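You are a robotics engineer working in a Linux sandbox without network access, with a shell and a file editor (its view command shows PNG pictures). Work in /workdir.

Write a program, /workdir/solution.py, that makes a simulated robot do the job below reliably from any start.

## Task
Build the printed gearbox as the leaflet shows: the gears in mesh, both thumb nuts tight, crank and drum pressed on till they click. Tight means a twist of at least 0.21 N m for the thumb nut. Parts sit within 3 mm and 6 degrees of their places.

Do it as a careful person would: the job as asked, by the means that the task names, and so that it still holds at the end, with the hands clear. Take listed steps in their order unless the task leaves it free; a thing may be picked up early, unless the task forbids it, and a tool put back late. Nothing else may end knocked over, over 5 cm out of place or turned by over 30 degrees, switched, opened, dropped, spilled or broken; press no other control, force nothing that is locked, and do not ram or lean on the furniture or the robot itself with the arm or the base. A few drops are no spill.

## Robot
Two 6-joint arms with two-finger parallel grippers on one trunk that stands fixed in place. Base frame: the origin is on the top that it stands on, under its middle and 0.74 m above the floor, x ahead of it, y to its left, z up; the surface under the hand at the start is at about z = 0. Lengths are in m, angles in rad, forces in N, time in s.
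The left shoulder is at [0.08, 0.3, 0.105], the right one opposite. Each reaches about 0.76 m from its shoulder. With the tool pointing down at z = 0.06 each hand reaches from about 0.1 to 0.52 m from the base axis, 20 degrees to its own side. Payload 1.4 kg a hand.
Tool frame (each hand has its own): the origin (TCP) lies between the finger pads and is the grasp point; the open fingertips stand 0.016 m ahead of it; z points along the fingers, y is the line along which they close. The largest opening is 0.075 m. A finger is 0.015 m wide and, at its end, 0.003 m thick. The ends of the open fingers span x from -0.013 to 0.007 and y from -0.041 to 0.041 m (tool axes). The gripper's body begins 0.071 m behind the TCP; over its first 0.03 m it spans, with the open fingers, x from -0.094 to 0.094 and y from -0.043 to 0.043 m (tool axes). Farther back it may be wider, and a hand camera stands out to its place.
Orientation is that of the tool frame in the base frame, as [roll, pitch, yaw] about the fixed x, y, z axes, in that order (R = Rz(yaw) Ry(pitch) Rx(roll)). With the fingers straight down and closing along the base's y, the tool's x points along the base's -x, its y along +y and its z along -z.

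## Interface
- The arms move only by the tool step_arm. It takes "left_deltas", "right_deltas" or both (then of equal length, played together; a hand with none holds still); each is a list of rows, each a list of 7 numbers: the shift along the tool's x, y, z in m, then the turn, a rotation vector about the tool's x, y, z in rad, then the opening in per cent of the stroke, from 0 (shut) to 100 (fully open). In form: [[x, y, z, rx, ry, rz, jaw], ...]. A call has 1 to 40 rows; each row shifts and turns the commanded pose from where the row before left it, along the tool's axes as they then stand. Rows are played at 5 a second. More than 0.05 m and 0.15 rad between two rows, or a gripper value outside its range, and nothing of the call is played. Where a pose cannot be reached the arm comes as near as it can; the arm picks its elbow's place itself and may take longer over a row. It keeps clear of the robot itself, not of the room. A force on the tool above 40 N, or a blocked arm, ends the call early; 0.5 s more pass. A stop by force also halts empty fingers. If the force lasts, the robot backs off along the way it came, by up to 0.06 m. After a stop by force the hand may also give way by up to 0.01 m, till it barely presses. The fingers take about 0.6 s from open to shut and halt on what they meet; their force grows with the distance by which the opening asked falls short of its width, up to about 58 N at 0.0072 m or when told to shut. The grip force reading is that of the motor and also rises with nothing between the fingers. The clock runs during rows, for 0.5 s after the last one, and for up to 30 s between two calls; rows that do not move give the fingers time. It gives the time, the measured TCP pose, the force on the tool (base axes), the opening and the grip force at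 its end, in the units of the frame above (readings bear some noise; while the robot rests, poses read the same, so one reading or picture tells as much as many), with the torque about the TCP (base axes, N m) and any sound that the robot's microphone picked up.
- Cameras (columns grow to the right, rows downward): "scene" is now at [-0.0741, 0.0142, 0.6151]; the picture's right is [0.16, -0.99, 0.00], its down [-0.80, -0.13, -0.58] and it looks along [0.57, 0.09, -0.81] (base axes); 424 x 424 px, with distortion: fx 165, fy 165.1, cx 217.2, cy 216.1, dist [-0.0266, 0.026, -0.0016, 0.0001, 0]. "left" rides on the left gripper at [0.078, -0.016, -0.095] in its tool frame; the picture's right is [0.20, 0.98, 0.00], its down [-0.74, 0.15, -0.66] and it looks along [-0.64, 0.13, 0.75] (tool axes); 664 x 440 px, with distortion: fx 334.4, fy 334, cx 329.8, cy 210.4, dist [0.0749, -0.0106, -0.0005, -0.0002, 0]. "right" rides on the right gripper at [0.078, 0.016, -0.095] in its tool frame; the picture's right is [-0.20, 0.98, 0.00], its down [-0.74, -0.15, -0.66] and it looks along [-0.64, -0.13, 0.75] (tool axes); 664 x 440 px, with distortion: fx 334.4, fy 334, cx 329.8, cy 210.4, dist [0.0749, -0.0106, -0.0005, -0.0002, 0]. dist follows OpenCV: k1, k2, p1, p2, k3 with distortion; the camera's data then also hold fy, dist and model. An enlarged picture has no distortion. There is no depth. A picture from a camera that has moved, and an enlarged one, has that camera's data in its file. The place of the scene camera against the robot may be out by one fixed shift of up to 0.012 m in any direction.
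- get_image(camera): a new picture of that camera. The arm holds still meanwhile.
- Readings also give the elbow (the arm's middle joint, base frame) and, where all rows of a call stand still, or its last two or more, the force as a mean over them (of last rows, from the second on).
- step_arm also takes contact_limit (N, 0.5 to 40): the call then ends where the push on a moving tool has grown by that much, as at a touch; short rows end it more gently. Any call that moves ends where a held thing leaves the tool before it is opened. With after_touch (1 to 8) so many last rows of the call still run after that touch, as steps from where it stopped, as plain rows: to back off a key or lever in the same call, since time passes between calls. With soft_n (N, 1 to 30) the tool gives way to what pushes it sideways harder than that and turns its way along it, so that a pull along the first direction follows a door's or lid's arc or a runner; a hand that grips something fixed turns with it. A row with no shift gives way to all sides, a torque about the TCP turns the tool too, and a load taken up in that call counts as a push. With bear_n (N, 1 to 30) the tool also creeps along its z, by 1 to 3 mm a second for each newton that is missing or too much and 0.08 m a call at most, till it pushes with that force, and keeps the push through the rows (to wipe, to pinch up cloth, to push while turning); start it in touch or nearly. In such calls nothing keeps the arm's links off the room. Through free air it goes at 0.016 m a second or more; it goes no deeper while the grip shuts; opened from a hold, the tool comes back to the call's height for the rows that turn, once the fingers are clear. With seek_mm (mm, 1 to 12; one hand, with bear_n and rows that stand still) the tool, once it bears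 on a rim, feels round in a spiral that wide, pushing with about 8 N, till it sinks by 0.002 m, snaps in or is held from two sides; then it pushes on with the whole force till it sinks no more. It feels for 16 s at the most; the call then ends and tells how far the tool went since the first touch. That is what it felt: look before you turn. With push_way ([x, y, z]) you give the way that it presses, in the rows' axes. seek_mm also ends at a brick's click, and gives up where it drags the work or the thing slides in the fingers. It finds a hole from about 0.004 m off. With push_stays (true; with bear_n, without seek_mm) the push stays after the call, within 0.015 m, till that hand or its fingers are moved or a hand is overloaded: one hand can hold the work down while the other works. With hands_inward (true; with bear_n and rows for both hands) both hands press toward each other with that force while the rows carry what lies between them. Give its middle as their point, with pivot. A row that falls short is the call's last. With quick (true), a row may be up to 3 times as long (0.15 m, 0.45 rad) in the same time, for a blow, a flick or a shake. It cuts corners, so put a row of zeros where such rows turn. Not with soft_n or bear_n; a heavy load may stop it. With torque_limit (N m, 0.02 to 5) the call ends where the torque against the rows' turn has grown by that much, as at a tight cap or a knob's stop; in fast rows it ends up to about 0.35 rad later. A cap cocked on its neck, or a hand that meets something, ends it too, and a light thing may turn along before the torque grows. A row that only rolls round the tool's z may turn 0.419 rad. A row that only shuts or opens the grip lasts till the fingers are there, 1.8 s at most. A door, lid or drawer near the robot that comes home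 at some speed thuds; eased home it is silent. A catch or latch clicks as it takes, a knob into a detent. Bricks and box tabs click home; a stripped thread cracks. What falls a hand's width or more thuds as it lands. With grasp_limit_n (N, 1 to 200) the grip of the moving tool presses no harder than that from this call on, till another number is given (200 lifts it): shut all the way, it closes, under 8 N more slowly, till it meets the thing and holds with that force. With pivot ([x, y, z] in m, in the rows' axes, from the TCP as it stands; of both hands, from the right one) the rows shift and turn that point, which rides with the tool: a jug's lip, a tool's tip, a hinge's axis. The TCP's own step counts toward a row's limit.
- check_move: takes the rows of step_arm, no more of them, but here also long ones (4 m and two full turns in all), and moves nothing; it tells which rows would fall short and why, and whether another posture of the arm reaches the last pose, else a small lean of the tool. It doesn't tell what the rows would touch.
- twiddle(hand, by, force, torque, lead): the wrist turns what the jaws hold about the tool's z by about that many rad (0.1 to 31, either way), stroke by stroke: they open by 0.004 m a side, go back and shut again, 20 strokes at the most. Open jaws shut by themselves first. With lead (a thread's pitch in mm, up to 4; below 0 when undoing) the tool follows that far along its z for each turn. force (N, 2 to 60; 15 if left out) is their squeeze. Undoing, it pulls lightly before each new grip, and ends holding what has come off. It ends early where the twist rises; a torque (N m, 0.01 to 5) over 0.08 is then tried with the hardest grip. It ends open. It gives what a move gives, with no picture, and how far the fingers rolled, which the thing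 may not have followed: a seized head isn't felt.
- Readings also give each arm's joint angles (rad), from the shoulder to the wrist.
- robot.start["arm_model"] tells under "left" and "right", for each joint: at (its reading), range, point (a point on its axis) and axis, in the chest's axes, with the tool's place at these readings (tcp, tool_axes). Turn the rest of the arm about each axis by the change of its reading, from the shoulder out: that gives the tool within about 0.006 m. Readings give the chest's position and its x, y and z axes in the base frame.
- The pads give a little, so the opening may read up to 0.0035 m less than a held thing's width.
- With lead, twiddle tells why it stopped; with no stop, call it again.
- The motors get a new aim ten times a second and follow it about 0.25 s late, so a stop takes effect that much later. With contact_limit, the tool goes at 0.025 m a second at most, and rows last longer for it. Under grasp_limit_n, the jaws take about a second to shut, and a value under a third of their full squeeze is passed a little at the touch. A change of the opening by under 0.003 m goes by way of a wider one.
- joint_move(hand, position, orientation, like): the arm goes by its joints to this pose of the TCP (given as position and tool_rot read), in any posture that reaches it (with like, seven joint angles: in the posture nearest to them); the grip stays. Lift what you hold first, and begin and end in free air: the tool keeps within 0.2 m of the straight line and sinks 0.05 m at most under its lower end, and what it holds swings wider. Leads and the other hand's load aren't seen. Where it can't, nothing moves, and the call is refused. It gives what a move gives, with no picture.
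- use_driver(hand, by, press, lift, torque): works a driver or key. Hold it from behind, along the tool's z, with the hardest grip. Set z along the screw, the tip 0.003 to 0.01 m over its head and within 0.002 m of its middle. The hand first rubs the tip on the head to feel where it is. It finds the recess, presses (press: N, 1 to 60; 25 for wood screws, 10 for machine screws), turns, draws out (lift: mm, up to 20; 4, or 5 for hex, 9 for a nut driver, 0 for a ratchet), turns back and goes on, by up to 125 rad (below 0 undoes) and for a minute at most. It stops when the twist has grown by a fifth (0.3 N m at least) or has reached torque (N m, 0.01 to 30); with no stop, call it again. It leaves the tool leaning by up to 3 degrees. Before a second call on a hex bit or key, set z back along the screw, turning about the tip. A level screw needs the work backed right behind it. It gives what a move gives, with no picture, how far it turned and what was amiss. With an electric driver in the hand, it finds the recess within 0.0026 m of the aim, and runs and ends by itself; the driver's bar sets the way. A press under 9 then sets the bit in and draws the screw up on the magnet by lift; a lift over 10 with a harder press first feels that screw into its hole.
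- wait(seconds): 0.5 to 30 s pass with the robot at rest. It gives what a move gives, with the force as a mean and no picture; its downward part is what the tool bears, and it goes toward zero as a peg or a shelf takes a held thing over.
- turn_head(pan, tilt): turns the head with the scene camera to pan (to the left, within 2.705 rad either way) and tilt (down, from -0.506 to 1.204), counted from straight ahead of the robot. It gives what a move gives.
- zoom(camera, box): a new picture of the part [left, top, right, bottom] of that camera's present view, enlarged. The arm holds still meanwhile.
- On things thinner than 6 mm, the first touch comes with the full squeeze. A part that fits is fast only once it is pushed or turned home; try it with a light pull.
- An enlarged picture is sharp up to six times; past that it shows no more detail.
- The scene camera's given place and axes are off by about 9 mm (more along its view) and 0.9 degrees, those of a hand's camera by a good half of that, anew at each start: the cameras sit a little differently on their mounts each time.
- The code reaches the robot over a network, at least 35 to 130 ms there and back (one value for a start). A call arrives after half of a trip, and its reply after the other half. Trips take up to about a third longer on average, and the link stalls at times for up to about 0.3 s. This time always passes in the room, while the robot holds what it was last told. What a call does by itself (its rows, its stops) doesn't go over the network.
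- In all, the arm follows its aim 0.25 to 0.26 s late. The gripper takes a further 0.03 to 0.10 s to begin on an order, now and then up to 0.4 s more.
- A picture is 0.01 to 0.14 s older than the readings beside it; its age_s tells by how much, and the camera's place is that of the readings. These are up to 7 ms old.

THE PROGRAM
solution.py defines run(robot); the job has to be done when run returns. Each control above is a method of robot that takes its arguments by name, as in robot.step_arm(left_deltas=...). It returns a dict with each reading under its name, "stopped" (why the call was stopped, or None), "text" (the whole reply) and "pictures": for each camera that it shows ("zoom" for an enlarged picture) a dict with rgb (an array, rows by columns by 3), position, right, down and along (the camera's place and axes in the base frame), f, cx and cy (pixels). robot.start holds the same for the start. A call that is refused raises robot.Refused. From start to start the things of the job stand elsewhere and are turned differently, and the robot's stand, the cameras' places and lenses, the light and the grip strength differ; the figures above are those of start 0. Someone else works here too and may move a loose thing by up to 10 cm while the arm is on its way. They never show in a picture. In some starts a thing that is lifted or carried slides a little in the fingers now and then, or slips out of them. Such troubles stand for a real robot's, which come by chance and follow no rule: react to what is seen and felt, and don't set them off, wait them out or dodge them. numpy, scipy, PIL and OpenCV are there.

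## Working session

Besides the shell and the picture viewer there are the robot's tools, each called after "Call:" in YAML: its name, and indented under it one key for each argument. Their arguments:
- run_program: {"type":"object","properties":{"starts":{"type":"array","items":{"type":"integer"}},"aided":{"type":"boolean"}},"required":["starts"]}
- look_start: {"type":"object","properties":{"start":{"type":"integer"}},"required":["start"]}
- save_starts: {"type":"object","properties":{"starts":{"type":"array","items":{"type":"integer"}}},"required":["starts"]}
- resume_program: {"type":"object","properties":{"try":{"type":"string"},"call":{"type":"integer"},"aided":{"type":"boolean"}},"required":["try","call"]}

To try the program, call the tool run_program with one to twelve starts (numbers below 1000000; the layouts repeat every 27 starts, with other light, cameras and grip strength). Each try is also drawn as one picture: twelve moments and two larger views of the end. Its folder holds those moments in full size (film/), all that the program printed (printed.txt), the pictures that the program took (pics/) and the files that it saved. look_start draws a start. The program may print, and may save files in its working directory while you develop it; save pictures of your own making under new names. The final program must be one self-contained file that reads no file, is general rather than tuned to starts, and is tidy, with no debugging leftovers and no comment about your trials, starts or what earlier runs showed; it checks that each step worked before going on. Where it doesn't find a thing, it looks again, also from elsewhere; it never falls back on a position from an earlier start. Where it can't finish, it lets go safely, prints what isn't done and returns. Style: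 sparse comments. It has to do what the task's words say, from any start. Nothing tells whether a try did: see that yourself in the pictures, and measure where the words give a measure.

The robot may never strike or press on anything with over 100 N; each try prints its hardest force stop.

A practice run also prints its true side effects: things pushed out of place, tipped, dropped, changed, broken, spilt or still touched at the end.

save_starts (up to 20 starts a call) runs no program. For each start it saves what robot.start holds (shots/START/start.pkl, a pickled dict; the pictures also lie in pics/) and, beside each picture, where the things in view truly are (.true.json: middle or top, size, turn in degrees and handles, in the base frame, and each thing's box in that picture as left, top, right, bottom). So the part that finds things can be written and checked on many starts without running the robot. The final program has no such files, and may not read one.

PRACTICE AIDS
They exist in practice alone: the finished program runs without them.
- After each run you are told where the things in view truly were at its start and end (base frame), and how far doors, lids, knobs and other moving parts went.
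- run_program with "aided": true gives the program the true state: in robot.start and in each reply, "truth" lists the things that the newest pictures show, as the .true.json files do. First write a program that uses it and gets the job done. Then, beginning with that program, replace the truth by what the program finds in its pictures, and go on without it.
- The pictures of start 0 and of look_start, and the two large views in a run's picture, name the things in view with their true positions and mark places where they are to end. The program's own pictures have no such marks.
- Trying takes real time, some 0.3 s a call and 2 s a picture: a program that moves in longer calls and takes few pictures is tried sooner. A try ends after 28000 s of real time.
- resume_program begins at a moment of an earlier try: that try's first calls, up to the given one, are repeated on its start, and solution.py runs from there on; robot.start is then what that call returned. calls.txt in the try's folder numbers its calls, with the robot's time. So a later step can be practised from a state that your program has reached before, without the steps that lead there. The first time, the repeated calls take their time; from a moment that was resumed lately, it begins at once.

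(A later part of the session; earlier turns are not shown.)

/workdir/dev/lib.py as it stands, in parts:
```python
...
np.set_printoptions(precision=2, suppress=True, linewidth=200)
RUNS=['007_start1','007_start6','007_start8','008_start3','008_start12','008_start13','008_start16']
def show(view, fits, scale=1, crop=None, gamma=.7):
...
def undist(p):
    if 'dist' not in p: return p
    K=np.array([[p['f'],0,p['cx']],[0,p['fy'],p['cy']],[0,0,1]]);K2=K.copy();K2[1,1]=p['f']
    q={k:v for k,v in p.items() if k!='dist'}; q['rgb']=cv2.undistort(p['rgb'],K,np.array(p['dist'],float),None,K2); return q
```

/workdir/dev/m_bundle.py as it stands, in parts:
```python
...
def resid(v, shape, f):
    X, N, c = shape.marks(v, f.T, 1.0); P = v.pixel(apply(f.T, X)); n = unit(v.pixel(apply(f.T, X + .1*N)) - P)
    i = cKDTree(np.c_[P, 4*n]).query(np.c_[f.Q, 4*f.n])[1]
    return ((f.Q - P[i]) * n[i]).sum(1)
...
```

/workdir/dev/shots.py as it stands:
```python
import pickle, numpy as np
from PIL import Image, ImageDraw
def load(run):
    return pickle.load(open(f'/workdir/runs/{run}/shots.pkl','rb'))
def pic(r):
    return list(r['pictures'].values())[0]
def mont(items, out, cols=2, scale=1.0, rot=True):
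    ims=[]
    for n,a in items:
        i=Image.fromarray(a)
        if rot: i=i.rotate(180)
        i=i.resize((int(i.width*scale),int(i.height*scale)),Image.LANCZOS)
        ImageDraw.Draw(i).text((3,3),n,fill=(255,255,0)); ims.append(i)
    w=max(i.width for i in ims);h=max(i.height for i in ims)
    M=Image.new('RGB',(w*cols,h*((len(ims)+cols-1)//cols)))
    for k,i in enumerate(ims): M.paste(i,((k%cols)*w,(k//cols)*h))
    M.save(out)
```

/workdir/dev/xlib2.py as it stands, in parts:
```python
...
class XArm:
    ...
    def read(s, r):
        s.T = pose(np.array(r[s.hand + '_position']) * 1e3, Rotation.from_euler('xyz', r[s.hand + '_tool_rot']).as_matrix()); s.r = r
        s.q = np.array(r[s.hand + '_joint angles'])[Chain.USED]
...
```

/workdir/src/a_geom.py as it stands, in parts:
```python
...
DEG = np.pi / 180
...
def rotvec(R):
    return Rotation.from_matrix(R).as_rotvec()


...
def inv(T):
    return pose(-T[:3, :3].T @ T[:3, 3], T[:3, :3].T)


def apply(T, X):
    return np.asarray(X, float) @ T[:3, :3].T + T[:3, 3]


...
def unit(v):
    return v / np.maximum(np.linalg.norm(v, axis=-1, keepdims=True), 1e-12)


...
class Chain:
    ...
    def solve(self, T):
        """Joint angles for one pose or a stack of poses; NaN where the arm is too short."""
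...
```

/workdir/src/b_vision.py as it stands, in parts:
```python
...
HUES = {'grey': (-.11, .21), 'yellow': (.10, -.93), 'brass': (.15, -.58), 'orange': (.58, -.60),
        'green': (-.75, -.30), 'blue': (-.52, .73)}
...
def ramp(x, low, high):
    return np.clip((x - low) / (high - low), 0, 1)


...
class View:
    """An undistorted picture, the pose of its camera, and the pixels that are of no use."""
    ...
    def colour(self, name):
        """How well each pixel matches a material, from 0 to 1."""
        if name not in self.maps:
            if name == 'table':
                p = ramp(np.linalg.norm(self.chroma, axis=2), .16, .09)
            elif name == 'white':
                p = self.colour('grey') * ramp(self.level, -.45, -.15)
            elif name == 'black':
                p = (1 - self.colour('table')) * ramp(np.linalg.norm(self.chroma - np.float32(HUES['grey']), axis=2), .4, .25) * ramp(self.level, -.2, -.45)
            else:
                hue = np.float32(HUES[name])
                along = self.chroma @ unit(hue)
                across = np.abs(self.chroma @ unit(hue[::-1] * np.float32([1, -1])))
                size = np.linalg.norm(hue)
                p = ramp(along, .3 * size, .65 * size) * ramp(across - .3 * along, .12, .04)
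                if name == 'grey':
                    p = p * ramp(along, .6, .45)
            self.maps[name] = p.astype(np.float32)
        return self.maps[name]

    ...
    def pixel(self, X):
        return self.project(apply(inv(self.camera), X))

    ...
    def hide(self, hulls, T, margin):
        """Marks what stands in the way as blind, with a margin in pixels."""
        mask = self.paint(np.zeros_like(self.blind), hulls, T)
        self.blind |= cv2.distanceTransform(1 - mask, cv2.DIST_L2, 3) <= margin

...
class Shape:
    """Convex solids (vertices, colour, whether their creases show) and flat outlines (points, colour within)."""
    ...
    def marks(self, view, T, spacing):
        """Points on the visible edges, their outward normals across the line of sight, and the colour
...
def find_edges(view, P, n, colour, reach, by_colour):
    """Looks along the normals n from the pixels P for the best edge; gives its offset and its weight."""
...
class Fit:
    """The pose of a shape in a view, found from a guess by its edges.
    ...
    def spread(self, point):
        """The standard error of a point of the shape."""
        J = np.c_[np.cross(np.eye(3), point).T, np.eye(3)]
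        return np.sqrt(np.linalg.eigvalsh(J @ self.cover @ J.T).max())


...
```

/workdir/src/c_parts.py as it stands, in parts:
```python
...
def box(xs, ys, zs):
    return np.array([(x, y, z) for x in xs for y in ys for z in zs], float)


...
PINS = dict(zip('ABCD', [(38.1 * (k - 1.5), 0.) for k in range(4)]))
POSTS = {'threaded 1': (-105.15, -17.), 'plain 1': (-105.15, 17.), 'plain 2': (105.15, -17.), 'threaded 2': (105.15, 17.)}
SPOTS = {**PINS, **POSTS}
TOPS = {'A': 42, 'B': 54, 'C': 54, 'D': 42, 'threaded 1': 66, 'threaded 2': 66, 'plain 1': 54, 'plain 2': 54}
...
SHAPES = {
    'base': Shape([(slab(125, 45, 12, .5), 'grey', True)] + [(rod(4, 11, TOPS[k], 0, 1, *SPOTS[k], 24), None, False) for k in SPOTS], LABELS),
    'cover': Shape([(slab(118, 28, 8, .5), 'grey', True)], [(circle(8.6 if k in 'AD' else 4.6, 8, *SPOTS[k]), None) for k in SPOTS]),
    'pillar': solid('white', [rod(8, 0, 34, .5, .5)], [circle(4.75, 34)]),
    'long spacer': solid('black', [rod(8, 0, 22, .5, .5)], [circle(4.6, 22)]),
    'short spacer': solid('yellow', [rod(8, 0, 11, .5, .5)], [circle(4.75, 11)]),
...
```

View /workdir/pics/a.png

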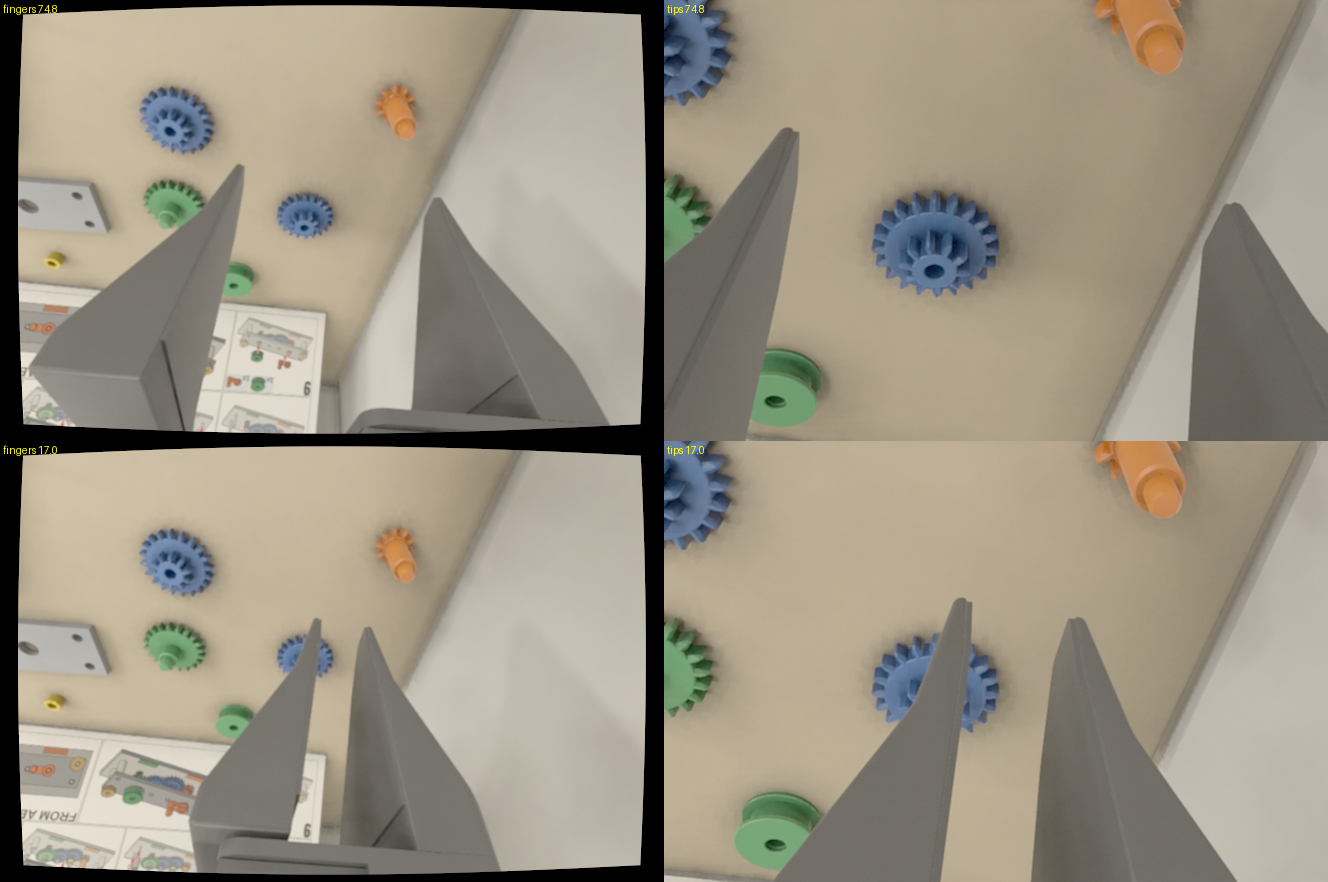

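```bash
cd /workdir/dev && python - <<'E'
import re
s=open('../src/b_vision.py').read()
old=s[s.index("                p = (1 - self.colour('table')) * ramp(np.linalg.norm(self.chroma - np.float32(HUES['grey'])"):s.index("            else:\n                hue = np.float32")]
new="""                p = ramp(np.linalg.norm(self.chroma - np.float32(HUES['grey']) * .7, axis=2), .45, .3) * ramp(self.level - .2 * (1 - self.colour('table')), -.45, -.75)
"""
open('../src/b_vision.py','w').write(s.replace(old,new))
E
cat > m_finger.py <<'E'
from m_bundle import *
P0=dict(xb0=7.,xa0=-3.,t0=3.,z1=-8.,xb1=8.,xa1=-25.,t1=8.,i1=0.,z2=-50.,xb2=9.,xa2=-85.,t2=28.,i2=0.5,t3=29., g=0.)
def finger(p,gap):
    S=[box((p['xa0'],p['xb0']),(0,p['t0']),[16]),box((p['xa1'],p['xb1']),(p['i1'],p['t1']),[p['z1']]),box((p['xa2'],p['xb2']),(p['i2'],p['t2']),[p['z2']]),box((p['xa2'],p['xb2']),(p['i2'],p['t3']),[-66])]
    return Shape([((np.vstack(S[k:k+2])+(0,gap/2+p['g'],0))*(1,s,1),'black',False) for k in range(3) for s in (1,-1)])
BODY=box((-95,12),(-56,56),(-60,-90))
def data():
    out=[]
    for run in RUNS:
        for n,r in load(run):
            if n=='fingers' and r['gap']>.03:
                v=View(undist(pic(r))); v.blind|=cv2.dilate((v.rgb.max(2)==0).astype(np.uint8),np.ones((9,9))); v.blind[385:]=1
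                out.append((v,r))
    return out
if __name__=='__main__':
    D=data(); print(len(D)); ims=[]
    for v,r in D[:4]+D[-2:]:
        f=Fit(v,finger(P0,r['gap']*1e3),r['T'],(.6,.6,.6,4,4,4),25); print(f.share,(inv(r['T'])@f.T)[:3,3]); ims.append(('',show(v,[f],1,gamma=.5)))
    mont(ims,'../pics/a.png',2,rot=False)
E
python m_finger.py
```

```text
28
0.29914722 [-0.07  1.45 -5.8 ]
0.30118385 [-0.91  1.43 -5.26]
0.28198573 [-1.69 -0.09 -1.17]
0.36575186 [-1.71 -0.14 -1.46]
0.14472081 [-3.1  -3.07  1.45]
0.17700532 [-2.67  1.82 -1.56]
```

View /workdir/pics/a.png

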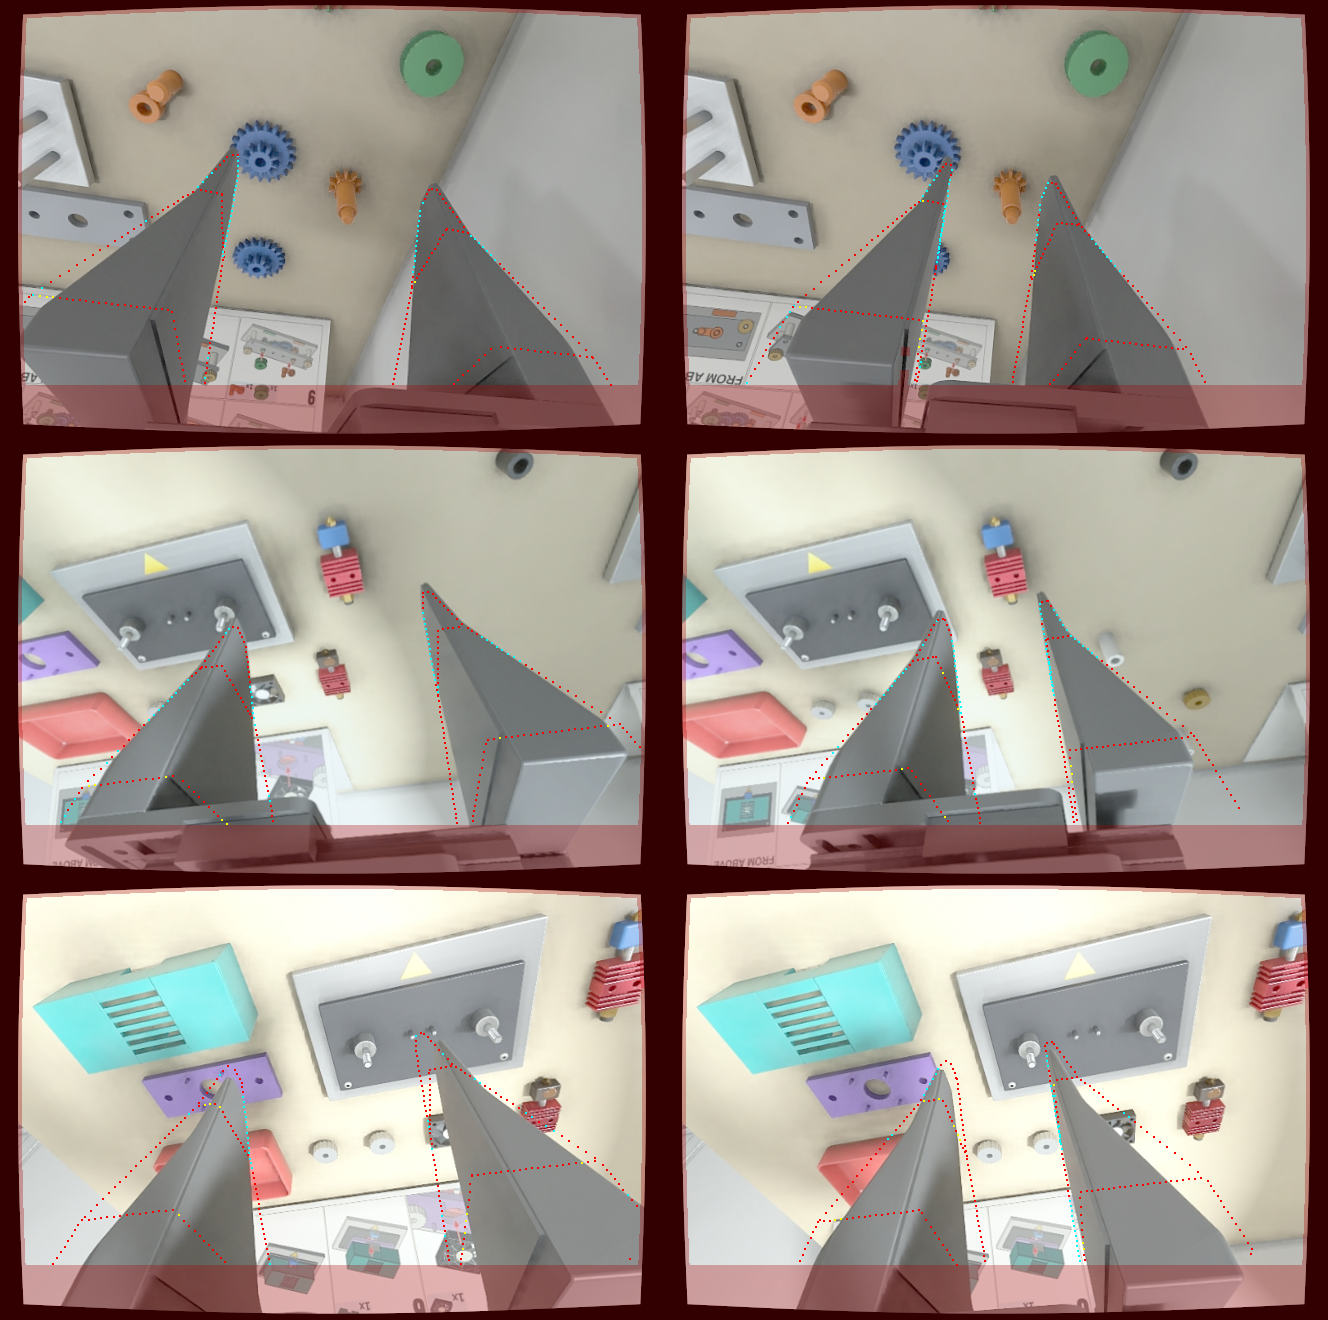

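```bash
cd /workdir/dev && cat > m_finger.py <<'E'
from m_bundle import *
P0=dict(xb0=7.,xa0=-2.,t0=3.,xbA=6.5,xaA=-30.,tA=9.,tB=3.5,xbB=6.5,z2=-57.,xb2=6.,xa2=-55.,t2=23.,i2=0.8,t3=23., g=0., xaB=-8.)
def finger(p,gap):
    A=[box((p['xa0'],p['xb0']),(0,p['t0']),[16]),box((p['xaA'],p['xbA']),(.3,p['tA']),[-25])]
    B=[box((p['xaB'],p['xbB']),(.3,p['tB']),[2]),box((p['xa2'],p['xb2']),(p['i2'],p['t2']),[p['z2']]),box((p['xa2'],p['xb2']),(p['i2'],p['t3']),[-75])]
    return Shape([((np.vstack(S)+(0,gap/2+p['g'],0))*(1,s,1),'black',False) for S in (A,B) for s in (1,-1)])
def data():
    out=[]
    for run in RUNS:
        for n,r in load(run):
            if n=='fingers' and r['gap']>.01 and (r['hand']=='left' or run in('007_start1',)):
                v=View(undist(pic(r))); v.blind|=cv2.dilate((v.rgb.max(2)==0).astype(np.uint8),np.ones((9,9))); v.blind[380:]=1
                out.append((v,r))
    return out
if __name__=='__main__':
    D=data(); print(len(D)); p=dict(P0); keys=[k for k in p if k not in('xb0','t3')]; step=.3; Ts=[r['T'] for v,r in D]; SG=(.5,.5,.5,3,3,3)
    for it,reach in enumerate([12,12,10,8,8,6,6,4,4,3]):
        H=np.eye(len(keys))*.1; g=np.zeros(len(keys)); fs=[]
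        for (v,r),T in zip(D,Ts):
            gap=r['gap']*1e3; sh=finger(p,gap); f=Fit(v,sh,r['T'],SG,20 if it<5 else 8,start=T); fs.append(f)
            X,N,c=sh.marks(v,f.T,5); k=c>=0; X,N,c=X[k],N[k],c[k]; P=v.pixel(apply(f.T,X)); n=unit(v.pixel(apply(f.T,X+.1*N))-P)
            o,w=find_edges(v,P,n,c,reach,reach>6); f.X,f.n,f.Q,f.weight,f.miss,f.colour=X,n,P+n*o[:,None],w,o,c
            rr=resid(v,sh,f); Jp=np.stack([(resid(v,finger({**p,k:p[k]-step},gap),f)-resid(v,finger({**p,k:p[k]+step},gap),f))/(2*step) for k in keys],1); Jp[np.abs(Jp)>10]=0
            Mx=inv(v.camera)@f.T; Y=apply(Mx,f.X); push=(np.c_[f.n,-(f.n*Y[:,:2]).sum(1)/Y[:,2]]*v.f/Y[:,2:])@Mx[:3,:3]
            J=np.c_[np.cross(f.X,push),push]; w=f.weight/(1+(rr/(reach*.4))**2)**2
            Pr=np.diag(1/(np.array(SG)*np.repeat([DEG,1],3))**2); Dd=inv(f.T)@r['T']; e=np.r_[rotvec(Dd[:3,:3]),Dd[:3,3]]
            A=J.T@(J*w[:,None])+Pr; B=J.T@(Jp*w[:,None])
            H+=Jp.T@(Jp*w[:,None])-B.T@np.linalg.solve(A,B); g+=Jp.T@(w*rr)-B.T@np.linalg.solve(A,J.T@(w*rr)+Pr@e)
        for k,x in zip(keys,np.linalg.solve(H,g)): p[k]+=float(np.clip(x,-3,3))
        Ts=[f.T for f in fs]; print({k:round(x,2) for k,x in p.items()},np.mean([f.share for f in fs]),flush=True)
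    for (v,r),f in zip(D,fs): E=inv(r['T'])@f.T; print(r['hand'],round(r['gap'],3),round(f.share,2),E[:3,3],rotvec(E[:3,:3])/DEG)
    mont([('',show(D[i][0],[fs[i]],1,gamma=.5)) for i in (0,4,9,14)],'../pics/a.png',2,rot=False)
E
time python m_finger.py
```

```text
24
{'xb0': 7.0, 'xa0': -2.08, 't0': 2.07, 'xbA': 6.68, 'xaA': -31.94, 'tA': 9.58, 'tB': 2.41, 'xbB': 6.67, 'z2': -56.11, 'xb2': 6.93, 'xa2': -54.61, 't2': 23.42, 'i2': 1.11, 't3': 23.0, 'g': 0.07, 'xaB': -11.0} 0.4427682
{'xb0': 7.0, 'xa0': -2.63, 't0': 1.7, 'xbA': 6.64, 'xaA': -33.09, 'tA': 9.68, 'tB': 2.02, 'xbB': 6.63, 'z2': -55.55, 'xb2': 7.2, 'xa2': -55.84, 't2': 23.79, 'i2': 1.58, 't3': 23.0, 'g': 0.2, 'xaB': -12.71} 0.5578372
{'xb0': 7.0, 'xa0': -2.89, 't0': 1.6, 'xbA': 6.89, 'xaA': -33.24, 'tA': 9.65, 'tB': 1.58, 'xbB': 6.54, 'z2': -55.27, 'xb2': 7.61, 'xa2': -56.94, 't2': 23.82, 'i2': 1.82, 't3': 23.0, 'g': 0.34, 'xaB': -12.78} 0.6252408
{'xb0': 7.0, 'xa0': -2.93, 't0': 1.45, 'xbA': 6.8, 'xaA': -33.24, 'tA': 9.66, 'tB': 1.28, 'xbB': 6.53, 'z2': -55.05, 'xb2': 7.71, 'xa2': -56.82, 't2': 23.86, 'i2': 1.95, 't3': 23.0, 'g': 0.44, 'xaB': -13.31} 0.6544287
{'xb0': 7.0, 'xa0': -2.84, 't0': 1.45, 'xbA': 6.99, 'xaA': -33.04, 'tA': 9.6, 'tB': 1.11, 'xbB': 6.51, 'z2': -54.92, 'xb2': 7.91, 'xa2': -57.0, 't2': 23.78, 'i2': 2.08, 't3': 23.0, 'g': 0.49, 'xaB': -13.52} 0.6522755
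{'xb0': 7.0, 'xa0': -2.93, 't0': 1.55, 'xbA': 7.09, 'xaA': -33.01, 'tA': 9.58, 'tB': 0.93, 'xbB': 6.55, 'z2': -55.03, 'xb2': 8.02, 'xa2': -57.59, 't2': 23.77, 'i2': 2.11, 't3': 23.0, 'g': 0.44, 'xaB': -13.4} 0.6522138
{'xb0': 7.0, 'xa0': -2.97, 't0': 1.63, 'xbA': 7.35, 'xaA': -33.19, 'tA': 9.45, 'tB': 0.71, 'xbB': 6.83, 'z2': -55.01, 'xb2': 8.18, 'xa2': -57.75, 't2': 23.72, 'i2': 2.11, 't3': 23.0, 'g': 0.43, 'xaB': -13.85} 0.6606881
{'xb0': 7.0, 'xa0': -2.93, 't0': 1.68, 'xbA': 7.45, 'xaA': -33.29, 'tA': 9.42, 'tB': 0.61, 'xbB': 6.95, 'z2': -54.99, 'xb2': 8.17, 'xa2': -57.87, 't2': 23.74, 'i2': 2.13, 't3': 23.0, 'g': 0.42, 'xaB': -14.12} 0.6678786
{'xb0': 7.0, 'xa0': -2.96, 't0': 1.71, 'xbA': 7.61, 'xaA': -33.28, 'tA': 9.29, 'tB': 0.44, 'xbB': 7.08, 'z2': -55.11, 'xb2': 8.26, 'xa2': -58.1, 't2': 23.68, 'i2': 2.14, 't3': 23.0, 'g': 0.45, 'xaB': -14.32} 0.68048507
{'xb0': 7.0, 'xa0': -2.9, 't0': 1.74, 'xbA': 7.73, 'xaA': -33.24, 'tA': 9.2, 'tB': 0.21, 'xbB': 7.23, 'z2': -55.18, 'xb2': 8.31, 'xa2': -58.3, 't2': 23.67, 'i2': 2.2, 't3': 23.0, 'g': 0.46, 'xaB': -14.5} 0.6942237
left 0.075 0.67 [0.75 1.71 1.23] [-0.01  0.46  0.14]
left 0.038 0.71 [0.56 1.89 1.82] [-0.33  0.33  0.25]
left 0.017 0.68 [0.59 1.7  0.98] [-0.21  0.19  0.29]
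right 0.075 0.73 [-0.62 -0.16  7.59] [ 0.18  0.11 -0.26]
right 0.038 0.65 [-0.44 -0.33  6.02] [ 0.14 -0.17 -0.31]
right 0.017 0.59 [1.98 0.4  2.34] [-0.05 -0.03 -0.23]
left 0.075 0.67 [ 0.33  0.42 -1.01] [ 0.1   0.2  -0.09]
left 0.038 0.71 [-0.07  0.29 -0.97] [ 0.19  0.06 -0.06]
left 0.017 0.56 [ 0.54  0.39 -2.24] [-0.02 -0.18 -0.06]
left 0.075 0.8 [ 1.33 -0.89  1.14] [0.06 0.53 0.25]
left 0.038 0.8 [ 0.75 -0.76  1.84] [0.02 0.42 0.23]
left 0.017 0.66 [ 0.54 -0.93  1.59] [-0.04  0.31  0.29]
left 0.075 0.71 [-2.71  2.82  7.11] [ 0.15  0.38 -0.12]
left 0.038 0.71 [-2.9   2.85  6.05] [0.07 0.02 0.05]
left 0.017 0.51 [-0.88  2.16  0.72] [0.35 0.09 0.29]
left 0.075 0.79 [-3.27  4.6  -2.7 ] [0.05 0.2  0.11]
left 0.038 0.78 [-3.73  4.56 -2.47] [0.04 0.18 0.34]
left 0.017 0.68 [-3.99  4.55 -2.04] [-0.06  0.17  0.1 ]
left 0.075 0.75 [-2.39 -0.42  4.33] [-0.03  0.5   0.33]
left 0.038 0.55 [-1.06 -0.5   0.48] [-0.25  0.14  0.04]
left 0.017 0.64 [ 0.03 -0.86 -0.67] [0.08 0.16 0.39]
left 0.075 0.85 [-1.02 -4.55 -4.97] [ 0.34  0.31 -0.02]
left 0.038 0.79 [-1.2  -4.82 -4.5 ] [ 0.17  0.24 -0.  ]
left 0.017 0.68 [-1.96 -4.69 -3.6 ] [ 0.12  0.12 -0.05]
real	1m18.111s
user	1m16.552s
sys	0m0.845s
```

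```bash
cd /workdir && cat >> src/c_parts.py <<'E'


def fingers(gap):
    tip = np.vstack([box((-2.9, 7), (.45, 2.2), [16]), box((-33.2, 7.7), (.75, 9.65), [-25])])
    root = np.vstack([box((-14.5, 7.2), (.75, .9), [2]), box((-58.3, 8.3), (2.65, 24.1), (-55.2, -75))])
    return [(v + (0, gap / 2, 0)) * (1, side, 1) for v in (tip, root) for side in (1, -1)]


PALM = box((-95, 14), (-56, 56), (-59, -90))
E
cd dev && cat > m_arm.py <<'E'
from lib import *
out=[]; ims=[]
for run in RUNS:
    S=load(run); st=S[0][1]
    for n,r in S:
        if n!='base': continue
        v=View(undist(pic(r))); v.blind|=cv2.dilate((v.rgb.max(2)==0).astype(np.uint8),np.ones((9,9)))
        v.hide(fingers(r['gap']*1e3)+[PALM],r['T'],16)
        t0=time.time(); best=None
        for reach in (40,25,60):
            f=Fit(v,SHAPES['base'],r['B'],(3,3,3,10,10,10),reach)
            f=Fit(v,SHAPES['base'],r['B'],(3,3,3,10,10,10),7,start=f.T,spacing=3)
            if best is None or f.count>best.count: best=f
            if f.share>.8: break
        f=best; E=inv(r['B'])@f.T
        print(run,r['hand'],r.get('small',''),'%.2f %d %d'%(f.share,f.count,reach),E[:3,3],rotvec(E[:3,:3])/DEG,'%.2f'%f.spread(np.array([0,0,50.])),'%.2fs'%(time.time()-t0))
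        out.append(dict(run=run,hand=r['hand'],q=r['q'],T=r['T'],cam=v.camera,cmd=r['cmd'],B=r['B'],F=f.T,share=f.share,cover=f.cover,small=r.get('small'),model=st['arm_model'][r['hand']],chest=st['chest position']))
        if f.share<.6 and len(ims)<6: ims.append((run,show(v,[f])))
pickle.dump(out,open('m_arm.pkl','wb'))
if ims: mont(ims,'../pics/a.png',2)
E
python m_arm.py > /tmp/a.txt; wc -l /tmp/a.txt; head -45 /tmp/a.txt
```

```text
140 /tmp/a.txt
007_start1 left  0.53 198 60 [ 6.15  3.74 10.2 ] [ 1.38 -0.82  1.83] 0.70 0.53s
007_start1 left  0.53 171 60 [-0.25  4.8  12.85] [ 0.78 -1.64  0.9 ] 1.13 0.47s
007_start1 left  0.66 175 60 [9.   2.25 8.39] [ 2.38 -3.53  0.19] 0.65 0.42s
007_start1 left  0.34 116 60 [-4.46  5.07  4.36] [ 0.41 -3.07  1.71] 1.40 0.57s
007_start1 left (4, 0, 0) 0.41 114 60 [-1.85  5.52  2.83] [ 0.49 -2.42  2.03] 1.36 0.54s
007_start1 left (0, 4, 0) 0.39 112 60 [-2.34  6.15  3.78] [ 0.48 -2.39  2.14] 1.35 0.43s
007_start1 left (-4, 0, 0) 0.37 122 60 [-2.98  4.49  4.69] [ 0.66 -2.9   1.54] 1.29 0.36s
007_start1 left (0, -4, 0) 0.41 125 60 [-2.73  4.07  3.39] [ 0.34 -2.69  1.54] 1.38 0.39s
007_start1 left (0, 0, 6) 0.41 115 60 [-2.9   4.32  2.63] [ 0.02 -2.13  1.9 ] 1.41 0.32s
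007_start1 left (0, 0, -6) 0.37 121 60 [-3.15  4.28  4.04] [ 0.34 -2.7   1.62] 1.50 0.35s
007_start1 left  0.85 221 40 [21.96  4.12 14.63] [ 1.71 -3.15  0.29] 0.74 0.10s
007_start1 left  0.51 140 60 [ 3.19  7.5  12.56] [1.86 0.35 3.31] 0.91 0.29s
007_start1 left  0.62 141 60 [1.23 3.83 9.71] [ 1.02 -4.35 -0.04] 0.85 0.26s
007_start1 right  0.69 239 60 [11.8   3.56 -4.49] [-1.41 -1.23  0.44] 0.53 0.29s
007_start1 right  0.67 160 60 [ 9.45  2.23 -3.64] [-1.3  -0.91  0.52] 0.67 0.24s
007_start1 right  0.76 223 60 [10.67  3.74 -3.32] [-1.27 -1.09  0.64] 0.51 0.26s
007_start1 right  0.70 390 60 [12.42  3.1  -4.05] [-1.01 -2.02  0.27] 0.22 0.36s
007_start1 right (4, 0, 0) 0.73 385 60 [12.62  3.1  -4.5 ] [-1.07 -2.12  0.27] 0.22 0.52s
007_start1 right (0, 4, 0) 0.74 383 60 [11.33  1.34 -4.71] [-1.06 -2.21  0.57] 0.23 0.51s
007_start1 right (-4, 0, 0) 0.72 398 60 [11.36  1.71 -4.1 ] [-1.01 -2.06  0.55] 0.22 0.37s
007_start1 right (0, -4, 0) 0.71 395 60 [12.55  3.35 -4.23] [-1.03 -2.09  0.27] 0.22 0.44s
007_start1 right (0, 0, 6) 0.72 391 60 [12.75  3.35 -3.63] [-1.01 -2.07  0.29] 0.23 0.53s
007_start1 right (0, 0, -6) 0.70 390 60 [12.47  3.15 -4.02] [-1.05 -2.07  0.27] 0.22 0.54s
007_start1 right  0.78 151 60 [ 7.77  2.07 -2.58] [-1.37 -0.88  0.4 ] 0.89 0.30s
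007_start1 right  0.70 211 60 [11.46  4.8  -4.29] [-0.85 -1.38  0.21] 0.39 0.29s
007_start1 right  0.64 177 60 [10.   -0.15 -4.12] [-1.23 -0.98  0.82] 0.55 0.25s
007_start6 left  0.78 241 60 [-6.75 -6.49  5.32] [-1.    2.21  0.64] 0.79 0.36s
007_start6 left  0.82 166 40 [-7.23 -8.04  7.92] [-1.11  1.42  0.72] 0.98 0.09s
007_start6 left  0.75 238 60 [-9.21 -3.4   7.87] [1.42 2.92 0.3 ] 0.44 0.39s
007_start6 left  0.93 231 40 [-9.33 -4.48  9.05] [-3.11  2.36  0.01] 0.46 0.09s
007_start6 left (4, 0, 0) 0.93 222 40 [-9.01 -3.8   8.66] [-2.92  2.42  0.02] 0.48 0.13s
007_start6 left (0, 4, 0) 0.93 228 40 [-8.78 -4.18  9.58] [-3.13  2.32  0.  ] 0.48 0.10s
007_start6 left (-4, 0, 0) 0.94 234 40 [-10.82  -4.42  10.  ] [-3.08  2.37 -0.18] 0.49 0.09s
007_start6 left (0, -4, 0) 0.93 228 40 [-11.4   -4.45   9.  ] [-3.    2.41 -0.33] 0.48 0.09s
007_start6 left (0, 0, 6) 0.93 225 40 [-11.41  -4.56   9.15] [-3.05  2.35 -0.24] 0.51 0.10s
007_start6 left (0, 0, -6) 0.93 231 40 [-11.43  -4.51   9.22] [-3.06  2.36 -0.27] 0.46 0.09s
007_start6 left  0.90 215 40 [-8.55 -3.6  10.25] [-3.25  2.4  -0.03] 0.50 0.10s
007_start6 left  0.85 340 40 [-11.14  -0.81   5.3 ] [-1.87  4.1  -0.39] 0.28 0.11s
007_start6 left  0.78 239 60 [-6.97 -5.74  5.62] [-0.26  3.46 -0.21] 0.79 0.36s
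007_start6 right  0.85 234 40 [ 5.87 -0.71 -0.32] [ 1.48 -1.13 -0.81] 0.39 0.10s
007_start6 right  0.84 296 40 [10.68  4.64 -0.99] [ 1.93 -0.02 -0.44] 0.59 0.12s
007_start6 right  0.74 230 60 [6.17 0.83 2.03] [ 1.85 -1.45 -0.39] 0.51 0.26s
007_start6 right (4, 0, 0) 0.75 223 60 [ 6.04 -1.08  1.41] [ 1.85 -1.39 -0.58] 0.61 0.31s
007_start6 right (0, 4, 0) 0.81 209 40 [5.86 1.38 0.5 ] [ 1.84 -1.26 -0.32] 0.70 0.14s
007_start6 right (-4, 0, 0) 0.78 229 60 [6.01 1.17 1.87] [ 1.86 -1.39 -0.31] 0.49 0.27s
```

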